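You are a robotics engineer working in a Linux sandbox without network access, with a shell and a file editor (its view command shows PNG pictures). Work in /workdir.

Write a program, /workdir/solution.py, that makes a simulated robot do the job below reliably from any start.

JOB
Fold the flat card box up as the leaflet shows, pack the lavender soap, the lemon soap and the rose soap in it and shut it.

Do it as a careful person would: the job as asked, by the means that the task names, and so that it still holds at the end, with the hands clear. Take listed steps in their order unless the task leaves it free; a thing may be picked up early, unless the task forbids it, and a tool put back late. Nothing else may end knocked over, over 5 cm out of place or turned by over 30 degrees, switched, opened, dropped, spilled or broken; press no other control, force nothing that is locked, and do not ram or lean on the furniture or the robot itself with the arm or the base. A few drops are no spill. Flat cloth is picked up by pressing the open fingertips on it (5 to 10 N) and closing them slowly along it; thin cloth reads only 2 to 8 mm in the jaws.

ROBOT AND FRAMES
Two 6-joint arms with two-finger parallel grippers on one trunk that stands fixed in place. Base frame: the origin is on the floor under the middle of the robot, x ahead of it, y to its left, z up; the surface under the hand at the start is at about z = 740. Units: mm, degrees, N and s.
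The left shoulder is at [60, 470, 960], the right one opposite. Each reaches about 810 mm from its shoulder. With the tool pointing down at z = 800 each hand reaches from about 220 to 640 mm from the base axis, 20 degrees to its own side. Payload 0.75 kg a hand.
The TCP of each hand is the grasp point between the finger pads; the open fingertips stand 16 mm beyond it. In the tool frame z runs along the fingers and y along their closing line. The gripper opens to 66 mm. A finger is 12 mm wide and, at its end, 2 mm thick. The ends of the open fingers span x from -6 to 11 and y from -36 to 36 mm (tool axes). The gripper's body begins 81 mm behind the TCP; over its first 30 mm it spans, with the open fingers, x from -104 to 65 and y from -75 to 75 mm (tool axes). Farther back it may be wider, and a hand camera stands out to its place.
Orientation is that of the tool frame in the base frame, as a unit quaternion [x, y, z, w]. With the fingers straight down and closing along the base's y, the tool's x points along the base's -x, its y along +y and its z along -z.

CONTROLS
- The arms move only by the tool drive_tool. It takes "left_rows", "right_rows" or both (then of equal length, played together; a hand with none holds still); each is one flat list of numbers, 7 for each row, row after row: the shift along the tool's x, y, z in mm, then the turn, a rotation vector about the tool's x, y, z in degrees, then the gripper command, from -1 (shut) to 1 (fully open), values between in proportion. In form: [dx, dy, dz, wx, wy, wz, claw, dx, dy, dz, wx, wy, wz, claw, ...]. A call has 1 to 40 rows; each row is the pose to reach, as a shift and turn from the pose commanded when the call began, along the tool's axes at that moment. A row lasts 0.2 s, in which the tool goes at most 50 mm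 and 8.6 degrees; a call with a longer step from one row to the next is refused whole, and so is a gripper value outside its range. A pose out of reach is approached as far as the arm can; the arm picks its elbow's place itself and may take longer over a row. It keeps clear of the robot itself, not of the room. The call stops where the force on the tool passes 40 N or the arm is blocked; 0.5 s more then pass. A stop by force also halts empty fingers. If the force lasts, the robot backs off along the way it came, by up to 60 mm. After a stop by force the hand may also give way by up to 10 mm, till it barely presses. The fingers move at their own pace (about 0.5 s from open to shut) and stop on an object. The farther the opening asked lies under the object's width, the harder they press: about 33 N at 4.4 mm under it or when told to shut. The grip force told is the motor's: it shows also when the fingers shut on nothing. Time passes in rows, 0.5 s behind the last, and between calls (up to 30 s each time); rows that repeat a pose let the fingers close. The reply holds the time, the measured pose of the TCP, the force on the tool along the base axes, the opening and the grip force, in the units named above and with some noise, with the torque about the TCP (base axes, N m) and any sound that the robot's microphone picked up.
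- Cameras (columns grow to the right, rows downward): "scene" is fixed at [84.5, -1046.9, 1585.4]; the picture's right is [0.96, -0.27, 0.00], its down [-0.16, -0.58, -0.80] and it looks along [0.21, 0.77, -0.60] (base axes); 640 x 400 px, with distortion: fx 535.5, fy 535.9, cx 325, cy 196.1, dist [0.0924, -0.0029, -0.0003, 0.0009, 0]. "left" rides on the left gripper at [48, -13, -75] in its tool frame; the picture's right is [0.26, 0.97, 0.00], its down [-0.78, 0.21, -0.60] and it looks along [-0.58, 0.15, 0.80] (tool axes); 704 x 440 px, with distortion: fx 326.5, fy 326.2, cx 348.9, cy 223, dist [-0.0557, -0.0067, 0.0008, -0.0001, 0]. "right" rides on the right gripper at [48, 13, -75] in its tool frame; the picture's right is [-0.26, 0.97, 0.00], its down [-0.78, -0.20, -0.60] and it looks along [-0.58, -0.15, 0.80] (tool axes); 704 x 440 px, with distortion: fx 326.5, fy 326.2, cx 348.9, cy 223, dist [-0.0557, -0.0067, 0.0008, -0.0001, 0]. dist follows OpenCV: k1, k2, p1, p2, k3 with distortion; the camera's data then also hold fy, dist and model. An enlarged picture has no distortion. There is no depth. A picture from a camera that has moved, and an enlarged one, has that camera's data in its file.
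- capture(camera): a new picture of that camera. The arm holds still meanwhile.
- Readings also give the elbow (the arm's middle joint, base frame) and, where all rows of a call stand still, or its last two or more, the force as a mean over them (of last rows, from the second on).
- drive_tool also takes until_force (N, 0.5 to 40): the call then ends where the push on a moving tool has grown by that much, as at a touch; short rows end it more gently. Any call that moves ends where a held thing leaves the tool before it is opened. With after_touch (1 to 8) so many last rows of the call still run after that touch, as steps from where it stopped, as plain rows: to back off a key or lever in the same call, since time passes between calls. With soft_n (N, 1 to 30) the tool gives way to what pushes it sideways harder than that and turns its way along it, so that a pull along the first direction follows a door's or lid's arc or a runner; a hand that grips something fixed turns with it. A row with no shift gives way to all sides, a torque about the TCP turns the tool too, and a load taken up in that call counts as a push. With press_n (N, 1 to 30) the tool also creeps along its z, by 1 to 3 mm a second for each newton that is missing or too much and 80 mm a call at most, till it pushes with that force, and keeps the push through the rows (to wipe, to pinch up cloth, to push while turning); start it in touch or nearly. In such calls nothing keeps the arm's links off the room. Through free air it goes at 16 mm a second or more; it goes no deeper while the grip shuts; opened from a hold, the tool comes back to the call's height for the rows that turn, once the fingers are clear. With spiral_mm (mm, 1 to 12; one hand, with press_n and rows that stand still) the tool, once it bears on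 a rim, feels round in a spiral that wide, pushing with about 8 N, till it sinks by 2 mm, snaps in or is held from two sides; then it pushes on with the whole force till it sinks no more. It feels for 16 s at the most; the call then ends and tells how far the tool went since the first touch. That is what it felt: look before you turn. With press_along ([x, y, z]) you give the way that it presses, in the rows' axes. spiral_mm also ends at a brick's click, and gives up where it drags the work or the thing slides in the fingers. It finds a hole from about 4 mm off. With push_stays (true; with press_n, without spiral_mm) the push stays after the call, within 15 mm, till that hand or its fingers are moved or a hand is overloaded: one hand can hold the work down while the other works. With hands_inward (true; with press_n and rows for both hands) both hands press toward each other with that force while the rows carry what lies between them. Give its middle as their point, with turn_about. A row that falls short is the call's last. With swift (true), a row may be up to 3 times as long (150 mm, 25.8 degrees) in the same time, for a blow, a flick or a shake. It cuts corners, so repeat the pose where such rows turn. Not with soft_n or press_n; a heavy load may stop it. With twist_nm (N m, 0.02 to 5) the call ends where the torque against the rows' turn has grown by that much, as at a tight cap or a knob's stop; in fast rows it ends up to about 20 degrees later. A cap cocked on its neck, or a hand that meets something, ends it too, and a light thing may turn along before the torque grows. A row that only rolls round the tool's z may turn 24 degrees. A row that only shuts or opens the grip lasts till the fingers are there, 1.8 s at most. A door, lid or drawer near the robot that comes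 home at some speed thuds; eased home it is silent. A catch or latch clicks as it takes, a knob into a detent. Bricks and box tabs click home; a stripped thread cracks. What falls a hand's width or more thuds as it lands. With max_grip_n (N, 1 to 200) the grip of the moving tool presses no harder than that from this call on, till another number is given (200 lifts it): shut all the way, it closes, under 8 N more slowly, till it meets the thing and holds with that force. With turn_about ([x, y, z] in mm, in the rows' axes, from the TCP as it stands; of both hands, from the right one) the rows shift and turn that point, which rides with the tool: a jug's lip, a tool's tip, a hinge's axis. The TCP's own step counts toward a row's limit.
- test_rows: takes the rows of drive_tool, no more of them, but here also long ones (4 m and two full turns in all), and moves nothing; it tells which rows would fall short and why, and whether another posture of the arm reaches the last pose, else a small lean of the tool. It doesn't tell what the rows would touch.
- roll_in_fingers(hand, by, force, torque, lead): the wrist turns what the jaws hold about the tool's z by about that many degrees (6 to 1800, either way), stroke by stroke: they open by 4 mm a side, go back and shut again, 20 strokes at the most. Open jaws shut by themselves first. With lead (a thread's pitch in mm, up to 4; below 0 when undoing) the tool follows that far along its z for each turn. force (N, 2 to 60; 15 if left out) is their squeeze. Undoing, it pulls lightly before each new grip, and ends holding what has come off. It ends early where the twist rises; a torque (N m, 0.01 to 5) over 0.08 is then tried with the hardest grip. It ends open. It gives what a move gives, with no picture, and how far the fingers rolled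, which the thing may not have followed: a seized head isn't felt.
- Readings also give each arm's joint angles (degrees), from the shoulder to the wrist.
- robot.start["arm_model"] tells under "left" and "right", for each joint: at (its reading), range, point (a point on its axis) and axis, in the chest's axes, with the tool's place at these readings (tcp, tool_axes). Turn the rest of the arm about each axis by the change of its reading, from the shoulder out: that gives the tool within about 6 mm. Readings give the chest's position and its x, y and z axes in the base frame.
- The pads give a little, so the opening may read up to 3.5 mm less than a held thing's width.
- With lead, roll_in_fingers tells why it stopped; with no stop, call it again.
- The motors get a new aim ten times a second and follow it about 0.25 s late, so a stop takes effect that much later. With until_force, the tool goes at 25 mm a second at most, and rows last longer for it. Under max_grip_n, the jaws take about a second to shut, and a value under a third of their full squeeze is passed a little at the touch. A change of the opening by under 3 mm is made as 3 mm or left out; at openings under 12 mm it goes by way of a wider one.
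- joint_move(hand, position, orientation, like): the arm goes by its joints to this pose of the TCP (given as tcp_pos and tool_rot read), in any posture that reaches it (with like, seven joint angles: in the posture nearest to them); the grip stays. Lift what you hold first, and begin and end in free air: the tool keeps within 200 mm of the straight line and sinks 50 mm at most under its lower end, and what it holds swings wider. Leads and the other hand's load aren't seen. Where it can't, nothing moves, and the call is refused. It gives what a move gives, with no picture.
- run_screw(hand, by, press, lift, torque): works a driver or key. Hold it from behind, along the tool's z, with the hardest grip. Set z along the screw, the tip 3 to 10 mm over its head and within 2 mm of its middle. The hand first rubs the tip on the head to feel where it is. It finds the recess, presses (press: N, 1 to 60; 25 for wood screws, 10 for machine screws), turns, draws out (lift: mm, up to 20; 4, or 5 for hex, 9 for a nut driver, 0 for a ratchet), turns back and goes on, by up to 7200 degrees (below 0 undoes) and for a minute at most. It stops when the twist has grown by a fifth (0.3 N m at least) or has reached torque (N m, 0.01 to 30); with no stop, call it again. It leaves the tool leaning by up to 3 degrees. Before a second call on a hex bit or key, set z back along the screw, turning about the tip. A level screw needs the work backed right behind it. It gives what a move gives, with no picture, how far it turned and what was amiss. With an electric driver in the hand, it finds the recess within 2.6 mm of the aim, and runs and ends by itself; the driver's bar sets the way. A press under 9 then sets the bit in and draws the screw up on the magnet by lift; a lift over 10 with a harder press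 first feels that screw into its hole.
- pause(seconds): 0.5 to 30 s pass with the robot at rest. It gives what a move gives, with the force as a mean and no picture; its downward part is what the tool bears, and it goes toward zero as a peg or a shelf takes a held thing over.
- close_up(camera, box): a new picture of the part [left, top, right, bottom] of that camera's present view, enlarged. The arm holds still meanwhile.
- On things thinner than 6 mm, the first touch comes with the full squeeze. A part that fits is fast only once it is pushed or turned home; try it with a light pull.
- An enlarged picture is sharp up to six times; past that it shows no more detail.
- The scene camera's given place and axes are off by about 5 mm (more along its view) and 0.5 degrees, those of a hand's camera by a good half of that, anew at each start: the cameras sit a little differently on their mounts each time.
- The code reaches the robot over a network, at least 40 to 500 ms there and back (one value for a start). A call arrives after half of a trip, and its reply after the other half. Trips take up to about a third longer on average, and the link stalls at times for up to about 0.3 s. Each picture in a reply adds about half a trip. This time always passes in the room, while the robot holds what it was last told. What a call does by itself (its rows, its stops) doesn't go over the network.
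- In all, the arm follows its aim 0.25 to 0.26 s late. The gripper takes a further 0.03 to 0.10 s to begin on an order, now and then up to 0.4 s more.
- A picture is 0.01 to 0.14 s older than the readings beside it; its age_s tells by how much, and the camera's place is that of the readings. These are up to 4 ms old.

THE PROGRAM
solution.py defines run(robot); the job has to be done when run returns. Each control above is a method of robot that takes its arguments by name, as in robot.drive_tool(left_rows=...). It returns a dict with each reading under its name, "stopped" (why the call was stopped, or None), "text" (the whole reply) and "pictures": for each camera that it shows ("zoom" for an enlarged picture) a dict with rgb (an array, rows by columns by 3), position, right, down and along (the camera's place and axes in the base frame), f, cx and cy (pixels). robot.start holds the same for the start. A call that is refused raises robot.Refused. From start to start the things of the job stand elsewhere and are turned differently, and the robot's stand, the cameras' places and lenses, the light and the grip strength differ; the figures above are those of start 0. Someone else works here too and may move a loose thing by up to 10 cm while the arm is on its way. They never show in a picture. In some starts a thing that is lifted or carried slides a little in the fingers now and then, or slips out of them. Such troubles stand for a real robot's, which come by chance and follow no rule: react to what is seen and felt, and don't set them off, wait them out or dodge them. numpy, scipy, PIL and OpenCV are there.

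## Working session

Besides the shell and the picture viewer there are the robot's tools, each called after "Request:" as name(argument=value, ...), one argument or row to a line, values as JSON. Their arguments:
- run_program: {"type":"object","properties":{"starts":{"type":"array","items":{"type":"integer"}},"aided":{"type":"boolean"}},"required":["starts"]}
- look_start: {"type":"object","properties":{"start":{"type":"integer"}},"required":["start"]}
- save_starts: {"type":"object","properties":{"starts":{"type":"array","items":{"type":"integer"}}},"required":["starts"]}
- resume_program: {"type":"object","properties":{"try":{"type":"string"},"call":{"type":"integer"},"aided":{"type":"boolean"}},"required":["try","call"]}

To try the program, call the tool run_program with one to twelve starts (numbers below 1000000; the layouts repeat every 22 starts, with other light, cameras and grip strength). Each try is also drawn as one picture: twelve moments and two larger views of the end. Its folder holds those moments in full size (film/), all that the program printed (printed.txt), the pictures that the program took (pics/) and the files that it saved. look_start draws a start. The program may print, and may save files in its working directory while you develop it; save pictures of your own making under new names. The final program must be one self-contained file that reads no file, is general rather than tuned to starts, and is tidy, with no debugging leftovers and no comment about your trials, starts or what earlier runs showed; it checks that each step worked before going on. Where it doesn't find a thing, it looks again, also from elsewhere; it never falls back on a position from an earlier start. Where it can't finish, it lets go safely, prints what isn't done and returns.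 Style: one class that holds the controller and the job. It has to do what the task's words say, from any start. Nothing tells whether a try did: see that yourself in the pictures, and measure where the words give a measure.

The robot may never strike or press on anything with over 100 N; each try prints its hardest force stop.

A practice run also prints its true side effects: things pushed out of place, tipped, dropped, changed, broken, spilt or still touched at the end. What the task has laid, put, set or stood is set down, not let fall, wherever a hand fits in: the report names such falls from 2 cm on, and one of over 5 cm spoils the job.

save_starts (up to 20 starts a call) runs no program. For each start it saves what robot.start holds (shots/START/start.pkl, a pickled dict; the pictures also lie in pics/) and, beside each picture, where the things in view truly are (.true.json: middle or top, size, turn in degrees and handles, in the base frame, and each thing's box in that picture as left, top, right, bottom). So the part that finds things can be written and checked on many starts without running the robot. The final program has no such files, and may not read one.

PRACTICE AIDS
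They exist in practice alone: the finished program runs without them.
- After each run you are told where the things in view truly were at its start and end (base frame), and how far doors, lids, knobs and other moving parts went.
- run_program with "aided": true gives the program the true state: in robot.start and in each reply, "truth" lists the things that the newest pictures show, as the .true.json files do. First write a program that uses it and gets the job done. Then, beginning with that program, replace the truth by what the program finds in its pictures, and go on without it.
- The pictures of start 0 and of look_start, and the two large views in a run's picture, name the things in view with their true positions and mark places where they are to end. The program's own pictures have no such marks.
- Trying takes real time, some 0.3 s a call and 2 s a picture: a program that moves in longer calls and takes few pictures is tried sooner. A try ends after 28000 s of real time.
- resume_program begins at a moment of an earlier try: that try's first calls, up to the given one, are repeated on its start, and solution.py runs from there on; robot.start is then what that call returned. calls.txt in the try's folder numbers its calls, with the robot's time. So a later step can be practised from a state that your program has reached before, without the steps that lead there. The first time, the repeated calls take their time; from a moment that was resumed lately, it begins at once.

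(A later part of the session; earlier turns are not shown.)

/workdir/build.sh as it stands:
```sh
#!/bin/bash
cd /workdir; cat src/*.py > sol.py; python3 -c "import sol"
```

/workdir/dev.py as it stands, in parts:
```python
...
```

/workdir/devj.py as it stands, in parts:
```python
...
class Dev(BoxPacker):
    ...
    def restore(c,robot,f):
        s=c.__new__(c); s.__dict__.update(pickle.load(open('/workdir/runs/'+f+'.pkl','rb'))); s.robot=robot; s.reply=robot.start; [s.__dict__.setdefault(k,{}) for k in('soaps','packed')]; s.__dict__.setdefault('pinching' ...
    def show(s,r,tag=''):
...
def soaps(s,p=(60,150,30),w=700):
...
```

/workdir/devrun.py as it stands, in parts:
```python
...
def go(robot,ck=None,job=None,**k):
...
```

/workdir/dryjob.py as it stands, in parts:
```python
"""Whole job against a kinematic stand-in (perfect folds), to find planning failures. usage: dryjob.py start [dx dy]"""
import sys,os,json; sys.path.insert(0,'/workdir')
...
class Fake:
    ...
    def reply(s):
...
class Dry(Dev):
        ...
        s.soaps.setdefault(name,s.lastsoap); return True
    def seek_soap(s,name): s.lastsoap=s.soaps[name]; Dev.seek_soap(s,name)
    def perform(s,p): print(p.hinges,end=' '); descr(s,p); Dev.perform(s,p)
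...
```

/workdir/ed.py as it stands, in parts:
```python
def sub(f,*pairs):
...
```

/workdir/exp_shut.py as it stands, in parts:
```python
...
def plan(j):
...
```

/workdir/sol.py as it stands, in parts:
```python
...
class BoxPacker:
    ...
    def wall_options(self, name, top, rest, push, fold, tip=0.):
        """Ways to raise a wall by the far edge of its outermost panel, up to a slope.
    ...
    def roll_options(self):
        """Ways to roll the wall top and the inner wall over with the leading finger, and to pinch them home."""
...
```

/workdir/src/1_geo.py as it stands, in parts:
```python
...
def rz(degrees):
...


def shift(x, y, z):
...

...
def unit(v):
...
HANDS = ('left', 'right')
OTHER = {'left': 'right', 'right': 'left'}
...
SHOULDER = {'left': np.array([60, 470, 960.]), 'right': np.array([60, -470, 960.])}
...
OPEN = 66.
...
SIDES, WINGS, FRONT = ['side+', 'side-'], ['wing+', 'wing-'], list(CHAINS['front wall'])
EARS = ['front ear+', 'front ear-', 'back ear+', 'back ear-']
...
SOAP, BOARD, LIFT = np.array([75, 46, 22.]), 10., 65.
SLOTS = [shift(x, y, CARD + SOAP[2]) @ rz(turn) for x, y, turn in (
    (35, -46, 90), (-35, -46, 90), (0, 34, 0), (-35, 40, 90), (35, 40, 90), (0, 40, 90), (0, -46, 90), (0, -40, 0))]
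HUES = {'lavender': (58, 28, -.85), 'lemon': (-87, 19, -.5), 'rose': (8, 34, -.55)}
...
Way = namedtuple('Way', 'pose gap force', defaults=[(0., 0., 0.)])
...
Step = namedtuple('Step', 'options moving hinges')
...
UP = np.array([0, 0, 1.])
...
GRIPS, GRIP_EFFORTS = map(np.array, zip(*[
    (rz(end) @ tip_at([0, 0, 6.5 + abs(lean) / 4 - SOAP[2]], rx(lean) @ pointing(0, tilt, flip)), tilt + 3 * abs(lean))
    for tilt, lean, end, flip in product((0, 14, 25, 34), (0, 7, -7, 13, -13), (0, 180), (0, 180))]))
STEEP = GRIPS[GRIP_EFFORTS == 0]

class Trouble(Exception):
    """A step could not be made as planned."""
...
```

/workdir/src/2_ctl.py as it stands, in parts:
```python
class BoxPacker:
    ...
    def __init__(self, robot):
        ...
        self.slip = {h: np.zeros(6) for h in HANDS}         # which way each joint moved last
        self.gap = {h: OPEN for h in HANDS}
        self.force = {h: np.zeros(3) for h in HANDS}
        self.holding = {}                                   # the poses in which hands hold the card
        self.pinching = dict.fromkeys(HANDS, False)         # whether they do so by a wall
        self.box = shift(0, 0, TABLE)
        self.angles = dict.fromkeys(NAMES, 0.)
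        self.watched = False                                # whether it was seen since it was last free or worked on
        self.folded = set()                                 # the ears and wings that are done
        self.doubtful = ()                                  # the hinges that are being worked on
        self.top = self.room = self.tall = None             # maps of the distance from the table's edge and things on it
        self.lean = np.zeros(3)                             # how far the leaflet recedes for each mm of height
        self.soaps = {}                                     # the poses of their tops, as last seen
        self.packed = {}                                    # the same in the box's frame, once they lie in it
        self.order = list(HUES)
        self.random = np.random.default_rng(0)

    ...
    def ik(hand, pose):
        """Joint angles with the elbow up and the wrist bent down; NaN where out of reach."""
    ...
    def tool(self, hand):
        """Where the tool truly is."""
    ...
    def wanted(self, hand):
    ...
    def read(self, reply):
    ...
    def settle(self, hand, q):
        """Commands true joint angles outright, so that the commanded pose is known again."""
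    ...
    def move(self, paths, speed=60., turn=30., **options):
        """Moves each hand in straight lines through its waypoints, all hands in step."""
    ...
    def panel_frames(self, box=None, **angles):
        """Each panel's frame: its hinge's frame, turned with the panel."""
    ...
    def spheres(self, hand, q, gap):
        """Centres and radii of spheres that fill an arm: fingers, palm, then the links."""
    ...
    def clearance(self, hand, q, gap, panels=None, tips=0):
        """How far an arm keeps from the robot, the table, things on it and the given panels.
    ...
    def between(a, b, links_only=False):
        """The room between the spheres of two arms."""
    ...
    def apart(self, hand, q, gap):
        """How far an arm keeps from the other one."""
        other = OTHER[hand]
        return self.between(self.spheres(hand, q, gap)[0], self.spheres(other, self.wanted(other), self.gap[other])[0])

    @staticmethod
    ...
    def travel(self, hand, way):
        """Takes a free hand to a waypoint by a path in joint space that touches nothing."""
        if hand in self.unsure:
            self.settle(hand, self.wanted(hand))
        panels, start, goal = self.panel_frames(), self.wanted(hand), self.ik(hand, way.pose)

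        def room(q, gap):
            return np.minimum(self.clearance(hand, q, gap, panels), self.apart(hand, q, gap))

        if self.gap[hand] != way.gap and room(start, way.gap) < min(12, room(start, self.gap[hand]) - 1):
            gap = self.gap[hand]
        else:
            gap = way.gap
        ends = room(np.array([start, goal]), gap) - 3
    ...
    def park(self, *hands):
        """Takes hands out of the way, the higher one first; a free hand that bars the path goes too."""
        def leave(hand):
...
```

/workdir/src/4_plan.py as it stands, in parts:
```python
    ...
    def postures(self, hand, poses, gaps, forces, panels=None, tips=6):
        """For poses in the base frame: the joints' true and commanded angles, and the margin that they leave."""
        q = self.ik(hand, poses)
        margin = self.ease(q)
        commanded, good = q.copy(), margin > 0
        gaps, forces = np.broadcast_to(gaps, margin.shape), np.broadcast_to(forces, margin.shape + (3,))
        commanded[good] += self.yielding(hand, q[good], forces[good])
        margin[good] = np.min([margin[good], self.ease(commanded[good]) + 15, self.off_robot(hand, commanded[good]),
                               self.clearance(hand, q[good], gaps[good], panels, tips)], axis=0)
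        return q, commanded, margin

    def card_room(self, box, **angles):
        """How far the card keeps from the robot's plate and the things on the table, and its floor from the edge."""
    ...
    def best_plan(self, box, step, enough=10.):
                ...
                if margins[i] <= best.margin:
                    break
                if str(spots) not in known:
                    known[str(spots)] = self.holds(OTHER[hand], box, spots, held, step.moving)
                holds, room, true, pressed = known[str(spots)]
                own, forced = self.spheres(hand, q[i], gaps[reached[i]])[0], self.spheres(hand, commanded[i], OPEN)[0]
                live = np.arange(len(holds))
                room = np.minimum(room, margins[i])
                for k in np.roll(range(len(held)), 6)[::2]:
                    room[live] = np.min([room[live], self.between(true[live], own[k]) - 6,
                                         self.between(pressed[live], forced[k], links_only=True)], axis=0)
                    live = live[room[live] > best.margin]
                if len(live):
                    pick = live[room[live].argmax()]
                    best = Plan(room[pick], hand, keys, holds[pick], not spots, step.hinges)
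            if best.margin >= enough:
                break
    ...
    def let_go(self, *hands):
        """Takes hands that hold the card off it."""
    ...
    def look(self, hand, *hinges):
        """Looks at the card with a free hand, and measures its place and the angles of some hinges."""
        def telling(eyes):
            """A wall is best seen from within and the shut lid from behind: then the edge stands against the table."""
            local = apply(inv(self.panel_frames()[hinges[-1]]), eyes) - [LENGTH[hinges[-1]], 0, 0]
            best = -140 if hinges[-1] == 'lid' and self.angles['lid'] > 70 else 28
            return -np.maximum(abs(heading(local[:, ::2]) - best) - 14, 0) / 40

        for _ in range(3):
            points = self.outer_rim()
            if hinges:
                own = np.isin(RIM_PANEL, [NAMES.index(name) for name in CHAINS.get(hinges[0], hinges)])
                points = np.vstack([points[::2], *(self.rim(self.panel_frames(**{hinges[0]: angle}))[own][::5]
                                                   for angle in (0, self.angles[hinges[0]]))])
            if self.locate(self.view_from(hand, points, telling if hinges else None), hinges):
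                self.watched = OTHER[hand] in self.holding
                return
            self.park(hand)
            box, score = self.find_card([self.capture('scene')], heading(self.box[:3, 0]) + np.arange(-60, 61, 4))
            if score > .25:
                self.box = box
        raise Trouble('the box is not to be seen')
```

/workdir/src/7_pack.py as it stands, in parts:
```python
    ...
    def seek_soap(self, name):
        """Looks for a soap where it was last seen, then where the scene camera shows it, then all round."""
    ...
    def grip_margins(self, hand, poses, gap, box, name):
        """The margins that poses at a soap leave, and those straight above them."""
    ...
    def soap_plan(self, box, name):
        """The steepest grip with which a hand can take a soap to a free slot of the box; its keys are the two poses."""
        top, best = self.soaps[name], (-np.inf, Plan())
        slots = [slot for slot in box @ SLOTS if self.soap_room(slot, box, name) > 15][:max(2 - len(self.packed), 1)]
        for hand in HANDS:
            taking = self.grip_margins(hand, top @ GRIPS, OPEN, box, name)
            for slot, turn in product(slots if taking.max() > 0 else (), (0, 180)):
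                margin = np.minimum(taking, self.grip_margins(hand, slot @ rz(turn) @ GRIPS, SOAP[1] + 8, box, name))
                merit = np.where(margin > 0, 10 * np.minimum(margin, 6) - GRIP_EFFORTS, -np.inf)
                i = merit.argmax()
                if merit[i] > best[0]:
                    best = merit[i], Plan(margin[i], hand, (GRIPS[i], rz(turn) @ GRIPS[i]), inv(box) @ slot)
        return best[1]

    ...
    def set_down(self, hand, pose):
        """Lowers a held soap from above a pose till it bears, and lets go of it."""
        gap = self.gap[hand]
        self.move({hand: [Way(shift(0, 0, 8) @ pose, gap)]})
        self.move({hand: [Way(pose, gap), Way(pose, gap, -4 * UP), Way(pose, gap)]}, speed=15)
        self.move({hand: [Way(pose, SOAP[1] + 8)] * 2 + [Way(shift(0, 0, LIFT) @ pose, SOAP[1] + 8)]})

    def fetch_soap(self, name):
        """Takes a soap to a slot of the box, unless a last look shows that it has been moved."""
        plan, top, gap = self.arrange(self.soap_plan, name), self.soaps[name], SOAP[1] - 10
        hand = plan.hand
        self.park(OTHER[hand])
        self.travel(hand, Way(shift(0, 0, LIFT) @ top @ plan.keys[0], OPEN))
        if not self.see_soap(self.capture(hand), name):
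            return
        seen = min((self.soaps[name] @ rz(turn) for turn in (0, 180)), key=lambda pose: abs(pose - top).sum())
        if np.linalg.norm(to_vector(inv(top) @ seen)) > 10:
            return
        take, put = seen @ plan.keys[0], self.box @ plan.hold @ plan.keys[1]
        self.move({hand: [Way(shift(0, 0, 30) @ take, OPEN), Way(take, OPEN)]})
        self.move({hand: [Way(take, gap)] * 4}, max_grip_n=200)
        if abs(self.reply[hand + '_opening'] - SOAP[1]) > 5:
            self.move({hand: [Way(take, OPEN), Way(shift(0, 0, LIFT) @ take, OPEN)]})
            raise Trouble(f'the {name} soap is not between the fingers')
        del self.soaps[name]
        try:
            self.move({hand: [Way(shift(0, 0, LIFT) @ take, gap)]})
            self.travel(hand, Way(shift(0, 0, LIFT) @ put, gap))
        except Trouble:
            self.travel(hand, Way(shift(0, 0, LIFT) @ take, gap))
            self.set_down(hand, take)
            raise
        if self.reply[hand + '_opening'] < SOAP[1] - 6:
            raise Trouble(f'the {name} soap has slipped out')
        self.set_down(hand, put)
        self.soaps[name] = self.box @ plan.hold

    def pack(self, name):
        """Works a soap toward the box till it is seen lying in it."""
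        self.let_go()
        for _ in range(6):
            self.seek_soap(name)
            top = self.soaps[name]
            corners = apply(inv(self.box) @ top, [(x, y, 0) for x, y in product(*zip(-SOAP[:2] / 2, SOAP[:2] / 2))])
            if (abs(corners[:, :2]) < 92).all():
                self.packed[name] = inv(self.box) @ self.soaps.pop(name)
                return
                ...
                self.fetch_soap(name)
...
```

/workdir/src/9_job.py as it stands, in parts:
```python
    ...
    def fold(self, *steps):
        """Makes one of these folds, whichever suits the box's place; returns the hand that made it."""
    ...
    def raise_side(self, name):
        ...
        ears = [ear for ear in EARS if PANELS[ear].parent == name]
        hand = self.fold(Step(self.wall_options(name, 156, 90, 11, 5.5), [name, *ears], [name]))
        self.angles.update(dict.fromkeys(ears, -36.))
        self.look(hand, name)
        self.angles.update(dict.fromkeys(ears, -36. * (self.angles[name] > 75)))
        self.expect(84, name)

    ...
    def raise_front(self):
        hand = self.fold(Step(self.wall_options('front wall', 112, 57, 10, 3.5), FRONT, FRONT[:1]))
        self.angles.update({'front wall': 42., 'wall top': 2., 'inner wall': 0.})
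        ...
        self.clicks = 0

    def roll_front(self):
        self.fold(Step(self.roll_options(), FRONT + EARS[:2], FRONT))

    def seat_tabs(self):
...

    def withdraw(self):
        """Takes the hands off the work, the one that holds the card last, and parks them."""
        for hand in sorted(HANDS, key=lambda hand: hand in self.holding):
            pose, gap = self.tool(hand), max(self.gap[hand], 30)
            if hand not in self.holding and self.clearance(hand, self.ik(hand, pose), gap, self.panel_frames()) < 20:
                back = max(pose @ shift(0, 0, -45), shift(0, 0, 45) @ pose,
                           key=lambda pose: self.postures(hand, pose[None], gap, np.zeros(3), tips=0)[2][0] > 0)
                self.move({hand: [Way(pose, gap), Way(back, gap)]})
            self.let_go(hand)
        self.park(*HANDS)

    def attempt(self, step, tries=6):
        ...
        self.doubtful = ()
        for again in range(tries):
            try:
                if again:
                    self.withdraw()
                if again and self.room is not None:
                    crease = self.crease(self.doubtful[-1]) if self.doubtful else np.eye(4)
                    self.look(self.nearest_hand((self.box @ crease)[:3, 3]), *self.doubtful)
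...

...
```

```bash
cd /workdir && cat ed.py && python3 - <<'EOF'
from ed import sub
sub('src/1_geo.py',
"(35, -46, 90), (-35, -46, 90), (0, 34, 0), (-35, 40, 90), (35, 40, 90), (0, 40, 90), (0, -46, 90), (0, -40, 0))]",
"(35, -39, 90), (-35, -39, 90), (0, 40, 0), (-35, 36, 90), (35, 36, 90), (0, 36, 90), (0, -39, 90), (0, -42, 0))]",
"STEEP = GRIPS[GRIP_EFFORTS == 0]",
"STEEP, BACKED = GRIPS[GRIP_EFFORTS == 0], shift(0, 0, -65)",
"        self.folded = set() ",
"        self.looker = 'left'                                # the hand that saw it last\n        self.folded = set() ",
"        self.order = list(HUES)\n",
"        self.load = None                                    # the hand that holds a soap, and where it took it\n        self.order = list(HUES)\n        self.again = 0                                      # how often the present step has failed\n")
sub('src/2_ctl.py',
'''        """How far an arm keeps from the other one."""
        other = OTHER[hand]
        return self.between(self.spheres(hand, q, gap)[0], self.spheres(other, self.wanted(other), self.gap[other])[0])
''',
'''        """How far an arm keeps from the other one, truly and as the robot reckons."""
        other = OTHER[hand]
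        true = self.between(self.spheres(hand, q, gap)[0], self.spheres(other, self.wanted(other), self.gap[other])[0])
        reckoned = self.between(self.spheres(hand, q - self.offset[hand], OPEN)[0],
                                self.spheres(other, self.ik(other, self.commanded[other]), OPEN)[0], links_only=True)
        return np.fmin(true, reckoned + 6)
''',
'''        if hand in self.unsure:
            self.settle(hand, self.wanted(hand))
''',
'''        if hand in self.unsure:
            with suppress(self.robot.Refused):
                self.settle(hand, self.wanted(hand))
''')
sub('src/4_plan.py',
'''"""For poses in the base frame: the joints' true and commanded angles, and the margin that they leave."""''',
'''"""For poses in the base frame: the true joint angles, those to command, and the margin that they leave."""''',
"        return q, commanded, margin\n\n    def card_room",
"        return q, commanded - self.offset[hand], margin\n\n    def card_room",
"for k in np.roll(range(len(held)), 6)[::2]:",
"for k in sorted(range(len(held)), key=lambda k: (len(held) - k - 1) % 5):",
"                self.watched = OTHER[hand] in self.holding\n",
"                self.looker, self.watched = hand, OTHER[hand] in self.holding\n")
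sub('src/7_pack.py',
'''            taking = self.grip_margins(hand, top @ GRIPS, OPEN, box, name)
''',
'''            taking = np.minimum(self.grip_margins(hand, top @ GRIPS, OPEN, box, name),
                                self.postures(hand, top @ GRIPS @ BACKED, OPEN, np.zeros(3), self.panel_frames(box))[2])
''',
"slot @ rz(turn) @ GRIPS, SOAP[1] + 8, box, name))",
"slot @ rz(turn) @ GRIPS, SOAP[1] - 4, box, name))",
'''        """Lowers a held soap from above a pose till it bears, and lets go of it."""
        gap = self.gap[hand]
        self.move({hand: [Way(shift(0, 0, 8) @ pose, gap)]})
        self.move({hand: [Way(pose, gap), Way(pose, gap, -4 * UP), Way(pose, gap)]}, speed=15)
        self.move({hand: [Way(pose, SOAP[1] + 8)] * 2 + [Way(shift(0, 0, LIFT) @ pose, SOAP[1] + 8)]})
''',
'''        """Carries the held soap to a pose, lowers it till it bears, and lets go of it."""
        gap, above = self.gap[hand], shift(0, 0, LIFT) @ pose
        self.travel(hand, Way(above, gap))
        if self.reply[hand + '_opening'] < SOAP[1] - 6:
            self.load = None
            raise Trouble('the soap has slipped out')
        self.move({hand: [Way(shift(0, 0, 8) @ pose, gap)]})
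        self.move({hand: [Way(pose, gap), Way(pose, gap, -4 * UP), Way(pose, gap)]}, speed=15)
        if self.tool(hand)[2, 3] > pose[2, 3] + 14:
            self.move({hand: [Way(above, gap)]})
            raise Trouble('something lies where the soap is to go')
        self.load = None
        self.move({hand: [Way(pose, SOAP[1] + 8)] * 2 + [Way(above, SOAP[1] + 8)]})
''',
'''        self.travel(hand, Way(shift(0, 0, LIFT) @ top @ plan.keys[0], OPEN))
''',
'''        if self.looker != hand:
            self.look(hand)
        self.travel(hand, Way(top @ plan.keys[0] @ BACKED, OPEN))
''',
"[Way(shift(0, 0, 30) @ take, OPEN), Way(take, OPEN)]",
"[Way(take @ shift(0, 0, -30), OPEN), Way(take, OPEN)]",
'''        try:
            self.move({hand: [Way(shift(0, 0, LIFT) @ take, gap)]})
            self.travel(hand, Way(shift(0, 0, LIFT) @ put, gap))
        except Trouble:
            self.travel(hand, Way(shift(0, 0, LIFT) @ take, gap))
            self.set_down(hand, take)
            raise
        if self.reply[hand + '_opening'] < SOAP[1] - 6:
            raise Trouble(f'the {name} soap has slipped out')
        self.set_down(hand, put)
''',
'''        self.load = hand, take
        self.move({hand: [Way(shift(0, 0, LIFT) @ take, gap)]})
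        self.set_down(hand, put)
''',
"if (abs(corners[:, :2]) < 92).all():",
"if (abs(corners[:, :2]) < 102).all():")
sub('src/9_job.py',
'''        hand = self.fold(Step(self.wall_options(name, 156, 90, 11, 5.5), [name, *ears], [name]))
        self.angles.update(dict.fromkeys(ears, -36.))
        self.look(hand, name)
''',
'''        if self.angles[name] < 86:
            push = 14 + 2 * min(self.again, 2)
            hand = self.fold(Step(self.wall_options(name, 156, 90, push, 5.5), [name, *ears], [name]))
            self.angles.update(dict.fromkeys(ears, -36.))
            self.look(hand, name)
''',
"self.wall_options('front wall', 112, 57, 10, 3.5), FRONT, FRONT[:1]))",
"self.wall_options('front wall', 112, 57, 10 + 1.5 * min(self.again, 2), 3.5), FRONT, FRONT[:1]))",
"        self.fold(Step(self.roll_options(), FRONT + EARS[:2], FRONT))\n",
"        if self.angles['inner wall'] < 80:\n            self.fold(Step(self.roll_options(), FRONT + EARS[:2], FRONT))\n",
'''    def withdraw(self):
        """Takes the hands off the work, the one that holds the card last, and parks them."""
        for hand in sorted(HANDS, key=lambda hand: hand in self.holding):
            pose, gap = self.tool(hand), max(self.gap[hand], 30)
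            if hand not in self.holding and self.clearance(hand, self.ik(hand, pose), gap, self.panel_frames()) < 20:
                back = max(pose @ shift(0, 0, -45), shift(0, 0, 45) @ pose,
                           key=lambda pose: self.postures(hand, pose[None], gap, np.zeros(3), tips=0)[2][0] > 0)
                self.move({hand: [Way(pose, gap), Way(back, gap)]})
            self.let_go(hand)
        self.park(*HANDS)
''',
'''    def back_off(self, hand):
        """Takes a free hand that is close to something a little way back or up, whichever the arm can do."""
        pose, gap = self.tool(hand), max(self.gap[hand], 30)
        here = self.ik(hand, pose)
        if min(self.clearance(hand, here, gap, self.panel_frames()), self.apart(hand, here, gap)) < 20:
            ways = np.array([pose @ shift(0, 0, -45), shift(0, 0, 45) @ pose,
                             shift(*45 * unit(unit(SHOULDER[hand] - pose[:3, 3]) + UP)) @ pose])
            q, _, margin = self.postures(hand, ways, gap, np.zeros(3), tips=0)
            margin = np.fmin(margin, self.apart(hand, q, gap)).clip(max=5)
            self.move({hand: [Way(pose, gap), Way(ways[margin.argmax()], gap)]})

    def withdraw(self):
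        """Takes the hands off the work, the one that holds the card last, puts a held soap back, and parks them."""
        waiting = sorted(HANDS, key=lambda hand: hand in self.holding)
        for hand in 2 * waiting:
            with suppress(Trouble):
                if hand in waiting:
                    (self.let_go if hand in self.holding else self.back_off)(hand)
                    waiting.remove(hand)
        if self.load:
            self.set_down(*self.load)
        self.park(*HANDS)
''',
'''        for again in range(tries):
            try:
                if again:
                    self.withdraw()
                if again and self.room is not None:
''',
'''        for self.again in range(tries):
            try:
                if self.again:
                    self.withdraw()
                if self.again and self.room is not None:
''')
s=open('devj.py').read()
s=s.replace("s.scene0=s.__dict__.get('scene0'); return s","s.scene0=s.__dict__.get('scene0'); [s.__dict__.setdefault(k,v) for k,v in dict(looker='left',load=None,again=0).items()]; return s")
open('devj.py','w').write(s)
s=open('dryjob.py').read()
s=s.replace("def seek_soap(s,name): s.lastsoap=s.soaps[name]; Dev.seek_soap(s,name)","def seek_soap(s,name): s.lastsoap=s.soaps[name]; Dev.seek_soap(s,name)")
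open('dryjob.py','w').write(s)
EOF
./build.sh && export OMP_NUM_THREADS=1 OPENBLAS_NUM_THREADS=1 && time python3 drysoap.py "(0,1,6,7,13,17)" 2>&1 | tail -70
```

```text
def sub(f,*pairs):
    s=open(f).read()
    for a,b in zip(pairs[::2],pairs[1::2]):
        assert s.count(a)==1,(f,a,s.count(a)); s=s.replace(a,b)
    open(f,'w').write(s)
multiprocessing.pool.RemoteTraceback: 
"""
Traceback (most recent call last):
  File "/workdir/drysoap.py", line 20, in work
    ok=j.attempt(j.pack_soaps,1) and j.attempt(j.shut,1); print('OK' if ok else 'FAIL')
       ~~~~~~~~~^^^^^^^^^^^^^^^^
  File "/workdir/dryjob.py", line 29, in attempt
    t=time.time(); print('>>',getattr(step,'args',None) or step.__name__); r=Dev.attempt(s,step,tries); print('   cpu %.1f t %.0f'%(time.time()-t,s.robot.t),s.pose()); return r
                                                                             ~~~~~~~~~~~^^^^^^^^^^^^^^
  File "/workdir/sol.py", line 1642, in attempt
    step()
    ~~~~^^
  File "/workdir/sol.py", line 1615, in pack_soaps
    self.pack(name)
    ~~~~~~~~~^^^^^^
  File "/workdir/sol.py", line 1506, in pack
    self.seek_soap(name)
    ~~~~~~~~~~~~~~^^^^^^
  File "/workdir/dryjob.py", line 25, in seek_soap
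    def seek_soap(s,name): s.lastsoap=s.soaps[name]; Dev.seek_soap(s,name)
                                                     ~~~~~~~~~~~~~^^^^^^^^
  File "/workdir/sol.py", line 1398, in seek_soap
    hand = self.looker if inside else self.nearest_hand(place)
           ^^^^^^^^^^^
AttributeError: 'Dry' object has no attribute 'looker'. Did you mean: 'look'?
"""

The above exception was the direct cause of the following exception:

Traceback (most recent call last):
  File "/workdir/drysoap.py", line 25, in <module>
    for t in p.imap(work,eval(sys.argv[1])): print('\n'.join(l[:110] for l in t.split('\n') if l and not l.startswith('>>')),flush=True)
             ~~~~~~^^^^^^^^^^^^^^^^^^^^^^^^
AttributeError: 'Dry' object has no attribute 'looker'Traceback (most recent call last):
  File "<stdin>", line 2, in <module>
  File "/workdir/ed.py", line 4, in sub
    assert s.count(a)==1,(f,a,s.count(a)); s=s.replace(a,b)
           ^^^^^^^^^^^^^
AssertionError: ('src/1_geo.py', '        self.folded = set() ', 0)

real	0m0.972s
user	0m1.271s
sys	0m0.164s
```

```bash
cd /workdir && cat > ed.py <<'EOF'
import glob
def sub(*pairs):
    """sub([file,] old,new,...): each old must occur once in src/*.py (or in the file); failures are reported and skipped."""
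    files=sorted(glob.glob('/workdir/src/*.py'))
    if len(pairs)%2: files=[pairs[0]] if not pairs[0].startswith('src/') else files; pairs=pairs[1:]
    for a,b in zip(pairs[::2],pairs[1::2]):
        hit=[(f,open(f).read()) for f in files]; n=sum(s.count(a) for f,s in hit)
        if n!=1: print('FAILED',n,repr(a[:90])); continue
        for f,s in hit:
            if a in s: open(f,'w').write(s.replace(a,b))
EOF
python3 - <<'EOF'
from ed import sub
sub(
"(35, -46, 90), (-35, -46, 90), (0, 34, 0), (-35, 40, 90), (35, 40, 90), (0, 40, 90), (0, -46, 90), (0, -40, 0))]",
"(35, -39, 90), (-35, -39, 90), (0, 40, 0), (-35, 36, 90), (35, 36, 90), (0, 36, 90), (0, -39, 90), (0, -42, 0))]",
"STEEP = GRIPS[GRIP_EFFORTS == 0]",
"STEEP, BACKED = GRIPS[GRIP_EFFORTS == 0], shift(0, 0, -65)",
"        self.folded = set() ",
"        self.looker = 'left'                                # the hand that saw it last\n        self.folded = set() ",
"        self.order = list(HUES)\n",
"        self.load = None                                    # the hand that holds a soap, and where it took it\n        self.order = list(HUES)\n        self.again = 0                                      # how often the present step has failed\n",
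'''        """How far an arm keeps from the other one."""
        other = OTHER[hand]
        return self.between(self.spheres(hand, q, gap)[0], self.spheres(other, self.wanted(other), self.gap[other])[0])
''',
'''        """How far an arm keeps from the other one, truly and as the robot reckons."""
        other = OTHER[hand]
        true = self.between(self.spheres(hand, q, gap)[0], self.spheres(other, self.wanted(other), self.gap[other])[0])
        reckoned = self.between(self.spheres(hand, q - self.offset[hand], OPEN)[0],
                                self.spheres(other, self.ik(other, self.commanded[other]), OPEN)[0], links_only=True)
        return np.fmin(true, reckoned + 6)
''',
'''        if hand in self.unsure:
            self.settle(hand, self.wanted(hand))
''',
'''        if hand in self.unsure:
            with suppress(self.robot.Refused):
                self.settle(hand, self.wanted(hand))
''',
'''"""For poses in the base frame: the joints' true and commanded angles, and the margin that they leave."""''',
'''"""For poses in the base frame: the true joint angles, those to command, and the margin that they leave."""''',
"        return q, commanded, margin\n\n    def card_room",
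"        return q, commanded - self.offset[hand], margin\n\n    def card_room",
"for k in np.roll(range(len(held)), 6)[::2]:",
"for k in sorted(range(len(held)), key=lambda k: (len(held) - k - 1) % 5):",
"                self.watched = OTHER[hand] in self.holding\n",
"                self.looker, self.watched = hand, OTHER[hand] in self.holding\n",
'''            taking = self.grip_margins(hand, top @ GRIPS, OPEN, box, name)
''',
'''            taking = np.minimum(self.grip_margins(hand, top @ GRIPS, OPEN, box, name),
                                self.postures(hand, top @ GRIPS @ BACKED, OPEN, np.zeros(3), self.panel_frames(box))[2])
''',
"slot @ rz(turn) @ GRIPS, SOAP[1] + 8, box, name))",
"slot @ rz(turn) @ GRIPS, SOAP[1] - 4, box, name))",
'''        """Lowers a held soap from above a pose till it bears, and lets go of it."""
        gap = self.gap[hand]
        self.move({hand: [Way(shift(0, 0, 8) @ pose, gap)]})
        self.move({hand: [Way(pose, gap), Way(pose, gap, -4 * UP), Way(pose, gap)]}, speed=15)
        self.move({hand: [Way(pose, SOAP[1] + 8)] * 2 + [Way(shift(0, 0, LIFT) @ pose, SOAP[1] + 8)]})
''',
'''        """Carries the held soap to a pose, lowers it till it bears, and lets go of it."""
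        gap, above = self.gap[hand], shift(0, 0, LIFT) @ pose
        self.travel(hand, Way(above, gap))
        if self.reply[hand + '_opening'] < SOAP[1] - 6:
            self.load = None
            raise Trouble('the soap has slipped out')
        self.move({hand: [Way(shift(0, 0, 8) @ pose, gap)]})
        self.move({hand: [Way(pose, gap), Way(pose, gap, -4 * UP), Way(pose, gap)]}, speed=15)
        if self.tool(hand)[2, 3] > pose[2, 3] + 14:
            self.move({hand: [Way(above, gap)]})
            raise Trouble('something lies where the soap is to go')
        self.load = None
        self.move({hand: [Way(pose, SOAP[1] + 8)] * 2 + [Way(above, SOAP[1] + 8)]})
''',
'''        self.travel(hand, Way(shift(0, 0, LIFT) @ top @ plan.keys[0], OPEN))
''',
'''        if self.looker != hand:
            self.look(hand)
        self.travel(hand, Way(top @ plan.keys[0] @ BACKED, OPEN))
''',
"[Way(shift(0, 0, 30) @ take, OPEN), Way(take, OPEN)]",
"[Way(take @ shift(0, 0, -30), OPEN), Way(take, OPEN)]",
'''        try:
            self.move({hand: [Way(shift(0, 0, LIFT) @ take, gap)]})
            self.travel(hand, Way(shift(0, 0, LIFT) @ put, gap))
        except Trouble:
            self.travel(hand, Way(shift(0, 0, LIFT) @ take, gap))
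            self.set_down(hand, take)
            raise
        if self.reply[hand + '_opening'] < SOAP[1] - 6:
            raise Trouble(f'the {name} soap has slipped out')
        self.set_down(hand, put)
''',
'''        self.load = hand, take
        self.move({hand: [Way(shift(0, 0, LIFT) @ take, gap)]})
        self.set_down(hand, put)
''',
"if (abs(corners[:, :2]) < 92).all():",
"if (abs(corners[:, :2]) < 102).all():",
'''        hand = self.fold(Step(self.wall_options(name, 156, 90, 11, 5.5), [name, *ears], [name]))
        self.angles.update(dict.fromkeys(ears, -36.))
        self.look(hand, name)
''',
'''        if self.angles[name] < 86:
            push = 14 + 2 * min(self.again, 2)
            hand = self.fold(Step(self.wall_options(name, 156, 90, push, 5.5), [name, *ears], [name]))
            self.angles.update(dict.fromkeys(ears, -36.))
            self.look(hand, name)
''',
"self.wall_options('front wall', 112, 57, 10, 3.5), FRONT, FRONT[:1]))",
"self.wall_options('front wall', 112, 57, 10 + 1.5 * min(self.again, 2), 3.5), FRONT, FRONT[:1]))",
"        self.fold(Step(self.roll_options(), FRONT + EARS[:2], FRONT))\n",
"        if self.angles['inner wall'] < 80:\n            self.fold(Step(self.roll_options(), FRONT + EARS[:2], FRONT))\n",
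'''    def withdraw(self):
        """Takes the hands off the work, the one that holds the card last, and parks them."""
        for hand in sorted(HANDS, key=lambda hand: hand in self.holding):
            pose, gap = self.tool(hand), max(self.gap[hand], 30)
            if hand not in self.holding and self.clearance(hand, self.ik(hand, pose), gap, self.panel_frames()) < 20:
                back = max(pose @ shift(0, 0, -45), shift(0, 0, 45) @ pose,
                           key=lambda pose: self.postures(hand, pose[None], gap, np.zeros(3), tips=0)[2][0] > 0)
                self.move({hand: [Way(pose, gap), Way(back, gap)]})
            self.let_go(hand)
        self.park(*HANDS)
''',
'''    def back_off(self, hand):
        """Takes a free hand that is close to something a little way back or up, whichever the arm can do."""
        pose, gap = self.tool(hand), max(self.gap[hand], 30)
        here = self.ik(hand, pose)
        if min(self.clearance(hand, here, gap, self.panel_frames()), self.apart(hand, here, gap)) < 20:
            ways = np.array([pose @ shift(0, 0, -45), shift(0, 0, 45) @ pose,
                             shift(*45 * unit(unit(SHOULDER[hand] - pose[:3, 3]) + UP)) @ pose])
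            q, _, margin = self.postures(hand, ways, gap, np.zeros(3), tips=0)
            margin = np.fmin(margin, self.apart(hand, q, gap)).clip(max=5)
            self.move({hand: [Way(pose, gap), Way(ways[margin.argmax()], gap)]})

    def withdraw(self):
        """Takes the hands off the work, the one that holds the card last, puts a held soap back, and parks them."""
        waiting = sorted(HANDS, key=lambda hand: hand in self.holding)
        for hand in 2 * waiting:
            with suppress(Trouble):
                if hand in waiting:
                    (self.let_go if hand in self.holding else self.back_off)(hand)
                    waiting.remove(hand)
        if self.load:
            self.set_down(*self.load)
        self.park(*HANDS)
''',
'''        for again in range(tries):
            try:
                if again:
                    self.withdraw()
                if again and self.room is not None:
''',
'''        for self.again in range(tries):
            try:
                if self.again:
                    self.withdraw()
                if self.again and self.room is not None:
''')
sub('devj.py',"s.scene0=s.__dict__.get('scene0'); return s","s.scene0=s.__dict__.get('scene0'); [s.__dict__.setdefault(k,v) for k,v in dict(looker='left',load=None,again=0).items()]; return s")
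EOF
./build.sh && export OMP_NUM_THREADS=1 OPENBLAS_NUM_THREADS=1 && time python3 drysoap.py "(0,1,6,7,13,17)" 2>&1 | tail -70
```

```text
=== start 0
fetch lavender [239. 316. 774.] margin 7.0 left [-35. -39.] tilt 7
fetch lemon [318. 330. 774.] margin 11.1 left [ 35. -39.] tilt 14
fetch rose [397. 343. 774.] margin 5.5 left [ 0. 40.] tilt 0
   cpu 2.0 t 118 [355.  -20.  740.7   0. ]
['back wall', 'lid'] plan 10.0 right hold [ 0.  93.  19.5] tilt 0 q [ 31.    5.8 115.1  55.3  47.5  -3.9] [  5
   cpu 1.5 t 200 [355.  -20.  740.7   0. ]
OK
=== start 1
fetch lavender [496. 158. 774.] margin 11.1 left [ 35. -39.] tilt 14
fetch lemon [553. 102. 774.] margin 12.1 left [-35. -39.] tilt 16
drag left [-103.4   86.8   -0. ] -> [-103.4   86.8   -0. ] tilt 48
fetch rose [506.6 132.8 774. ] margin 5.5 left [ 0. 40.] tilt 0
   cpu 2.1 t 129 [355.  -40.  742.5  15. ]
['back wall', 'lid'] plan 10.0 right hold [-0.  93.  19.5] tilt 0 q [ 25.4  10.2 108.5  51.2  63.1 -14.8] [  5
   cpu 1.4 t 214 [355.  -40.  742.5  15. ]
OK
=== start 6
fetch lavender [416.  95. 774.] margin 8.4 left [ 35. -39.] tilt 25
fetch lemon [475.  41. 774.] margin 8.4 right [-35. -39.] tilt 25
fetch rose [534. -13. 774.] margin 6.1 right [ 0. 40.] tilt 26
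   cpu 2.4 t 108 [325.  -80.  743.3  15. ]
['back wall', 'lid'] plan 10.0 right hold [ 0.  93.  19.5] tilt 0 q [ 20.8   7.9 111.6  50.5  65.7 -18.3] [62.
   cpu 1.1 t 193 [325.  -80.  743.3  15. ]
OK
=== start 7
fetch lavender [454. 103. 774.] margin 8.4 left [ 35. -39.] tilt 25
fetch lemon [505.  42. 774.] margin 5.6 right [-35. -39.] tilt 25
fetch rose [556. -20. 774.] margin 6.1 right [ 0. 40.] tilt 26
   cpu 2.4 t 116 [325.  -80.  743.3  15. ]
['back wall', 'lid'] plan 10.0 right hold [ 0.  93.  19.5] tilt 0 q [ 20.8   7.9 111.6  50.5  65.7 -18.3] [62.
   cpu 1.1 t 201 [325.  -80.  743.3  15. ]
OK
=== start 13
fetch lavender [552. 109. 774.] margin 11.1 left [ 35. -39.] tilt 14
fetch lemon [622. 149. 774.] margin 8.4 left [-35. -39.] tilt 25
drag left [-123.3   54.9   -0. ] -> [-123.3   54.9   -0. ] tilt 30
fetch rose [567.7 243.9 774. ] margin 5.5 left [ 0. 40.] tilt 0
   cpu 2.0 t 123 [355.  -40.  742.5  15. ]
['back wall', 'lid'] plan 10.0 right hold [-0.  93.  19.5] tilt 0 q [ 25.4  10.2 108.5  51.2  63.1 -14.8] [  5
   cpu 1.6 t 208 [355.  -40.  742.5  15. ]
OK
=== start 17
fetch lavender [432. 108. 774.] margin 8.4 left [ 35. -39.] tilt 25
fetch lemon [494.  58. 774.] margin 7.0 right [-35. -39.] tilt 34
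fetch rose [556.   7. 774.] margin 4.0 right [ 0. 40.] tilt 35
   cpu 2.8 t 122 [325.  -80.  743.3  15. ]
['back wall', 'lid'] plan 10.0 right hold [ 0.  93.  19.5] tilt 0 q [ 20.8   7.9 111.6  50.5  65.7 -18.3] [62.
   cpu 1.6 t 206 [325.  -80.  743.3  15. ]
OK
real	0m12.182s
user	0m19.920s
sys	0m2.269s
```

```bash
cd /workdir && export OMP_NUM_THREADS=1 OPENBLAS_NUM_THREADS=1 && python3 drysoap.py "[s for s in range(22) if s not in (0,1,6,7,13,17)]" 2>&1 | grep -v "cpu\|plan" | cut -c1-90
```

```text
=== start 2
fetch lavender [513. 192. 774.] margin 11.1 left [ 35. -39.] tilt 14
fetch lemon [568. 134. 774.] margin 12.1 left [-35. -39.] tilt 16
drag left [-87.8  81.8  -0. ] -> [-87.8  81.8   0. ] tilt 30
fetch rose [535.2 157.8 774. ] margin 5.5 left [ 0. 40.] tilt 0
OK
=== start 3
fetch lavender [235. 309. 774.] margin 6.1 left [-35. -39.] tilt 7
fetch lemon [315. 317. 774.] margin 11.1 left [ 35. -39.] tilt 14
fetch rose [394. 325. 774.] margin 5.5 left [ 0. 40.] tilt 0
OK
=== start 4
fetch lavender [239. 316. 774.] margin 7.0 left [-35. -39.] tilt 7
fetch lemon [318. 330. 774.] margin 11.1 left [ 35. -39.] tilt 14
fetch rose [397. 343. 774.] margin 5.5 left [ 0. 40.] tilt 0
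OK
=== start 5
fetch lavender [249. 334. 774.] margin 10.2 left [-35. -39.] tilt 0
fetch lemon [329. 324. 774.] margin 11.1 left [ 35. -39.] tilt 14
fetch rose [408. 313. 774.] margin 5.5 left [ 0. 40.] tilt 0
OK
=== start 8
fetch lavender [520. 178. 774.] margin 11.1 left [ 35. -39.] tilt 14
fetch lemon [579. 125. 774.] margin 10.0 left [-35. -39.] tilt 16
drag left [-106.4   83.1   -0. ] -> [-106.4   83.1    0. ] tilt 36
fetch rose [532.6 154.1 774. ] margin 5.5 left [ 0. 40.] tilt 0
OK
=== start 9
fetch lavender [513. 165. 774.] margin 11.1 left [ 35. -39.] tilt 14
fetch lemon [575. 114. 774.] margin 8.8 left [-35. -39.] tilt 19
drag left [-121.4   88.2   -0. ] -> [-121.4   88.2   -0. ] tilt 48
fetch rose [514.6 151.2 774. ] margin 5.5 left [ 0. 40.] tilt 0
OK
=== start 10
fetch lavender [430. 106. 774.] margin 8.4 left [ 35. -39.] tilt 25
fetch lemon [492.  56. 774.] margin 6.1 right [-35. -39.] tilt 34
fetch rose [555.   6. 774.] margin 5.4 right [ 0. 40.] tilt 26
OK
=== start 11
fetch lavender [443. 120. 774.] margin 8.4 left [ 35. -39.] tilt 25
fetch lemon [504.  68. 774.] margin 7.0 right [-35. -39.] tilt 34
fetch rose [564.  15. 774.] margin 3.7 right [ 0. 40.] tilt 35
OK
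=== start 12
fetch lavender [437.  85. 774.] margin 8.4 left [ 35. -39.] tilt 25
fetch lemon [507.  44. 774.] margin 5.6 right [-35. -39.] tilt 25
fetch rose [576.   4. 774.] margin 4.0 right [ 0. 40.] tilt 35
OK
=== start 14
fetch lavender [221. 258. 774.] margin 1.6 left [ 35. -39.] tilt 19
Trouble: there is no place for the box where the hands can work on it
FAIL
=== start 15
fetch lavender [436. 122. 774.] margin 8.4 left [ 35. -39.] tilt 25
fetch lemon [486.  60. 774.] margin 8.4 left [-35. -39.] tilt 25
fetch rose [536.  -2. 774.] margin 6.1 right [ 0. 40.] tilt 26
OK
=== start 16
fetch lavender [516. 179. 774.] margin 11.1 left [ 35. -39.] tilt 14
fetch lemon [570. 119. 774.] margin 12.1 left [-35. -39.] tilt 16
drag left [-97.1  93.8  -0. ] -> [-97.1  93.8   0. ] tilt 36
fetch rose [526.9 153.8 774. ] margin 5.5 left [ 0. 40.] tilt 0
OK
=== start 18
fetch lavender [510. 181. 774.] margin 11.1 left [ 35. -39.] tilt 14
fetch lemon [558. 117. 774.] margin 8.4 left [-35. -39.] tilt 25
drag left [-78.7  90.6  -0. ] -> [-78.7  90.6   0. ] tilt 30
fetch rose [526.3 143.6 774. ] margin 5.5 left [ 0. 40.] tilt 0
OK
=== start 19
fetch lavender [526. 192. 774.] margin 11.1 left [ 35. -39.] tilt 14
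fetch lemon [579. 132. 774.] margin 12.1 left [-35. -39.] tilt 16
drag left [-95.5  95.5  -0. ] -> [-95.5  95.5  -0. ] tilt 36
fetch rose [536.5 167.5 774. ] margin 5.5 left [ 0. 40.] tilt 0
OK
=== start 20
fetch lavender [489. 161. 774.] margin 11.1 left [ 35. -39.] tilt 14
fetch lemon [545. 103. 774.] margin 12.1 left [-35. -39.] tilt 16
drag left [-89.2  80.3  -0. ] -> [-89.2  80.3   0. ] tilt 30
fetch rose [510.8 126.3 774. ] margin 5.5 left [ 0. 40.] tilt 0
OK
=== start 21
fetch lavender [246. 315. 774.] margin 8.1 left [-35. -39.] tilt 0
fetch lemon [326. 317. 774.] margin 11.1 left [ 35. -39.] tilt 14
fetch rose [406. 318. 774.] margin 5.5 left [ 0. 40.] tilt 0
OK
```

```bash
cd /workdir && cat > solution.py <<'EOF'
import sys; sys.path.insert(0,'/workdir')
from devrun import *
def run(robot): go(robot)
EOF
```

```text
(no output)
```

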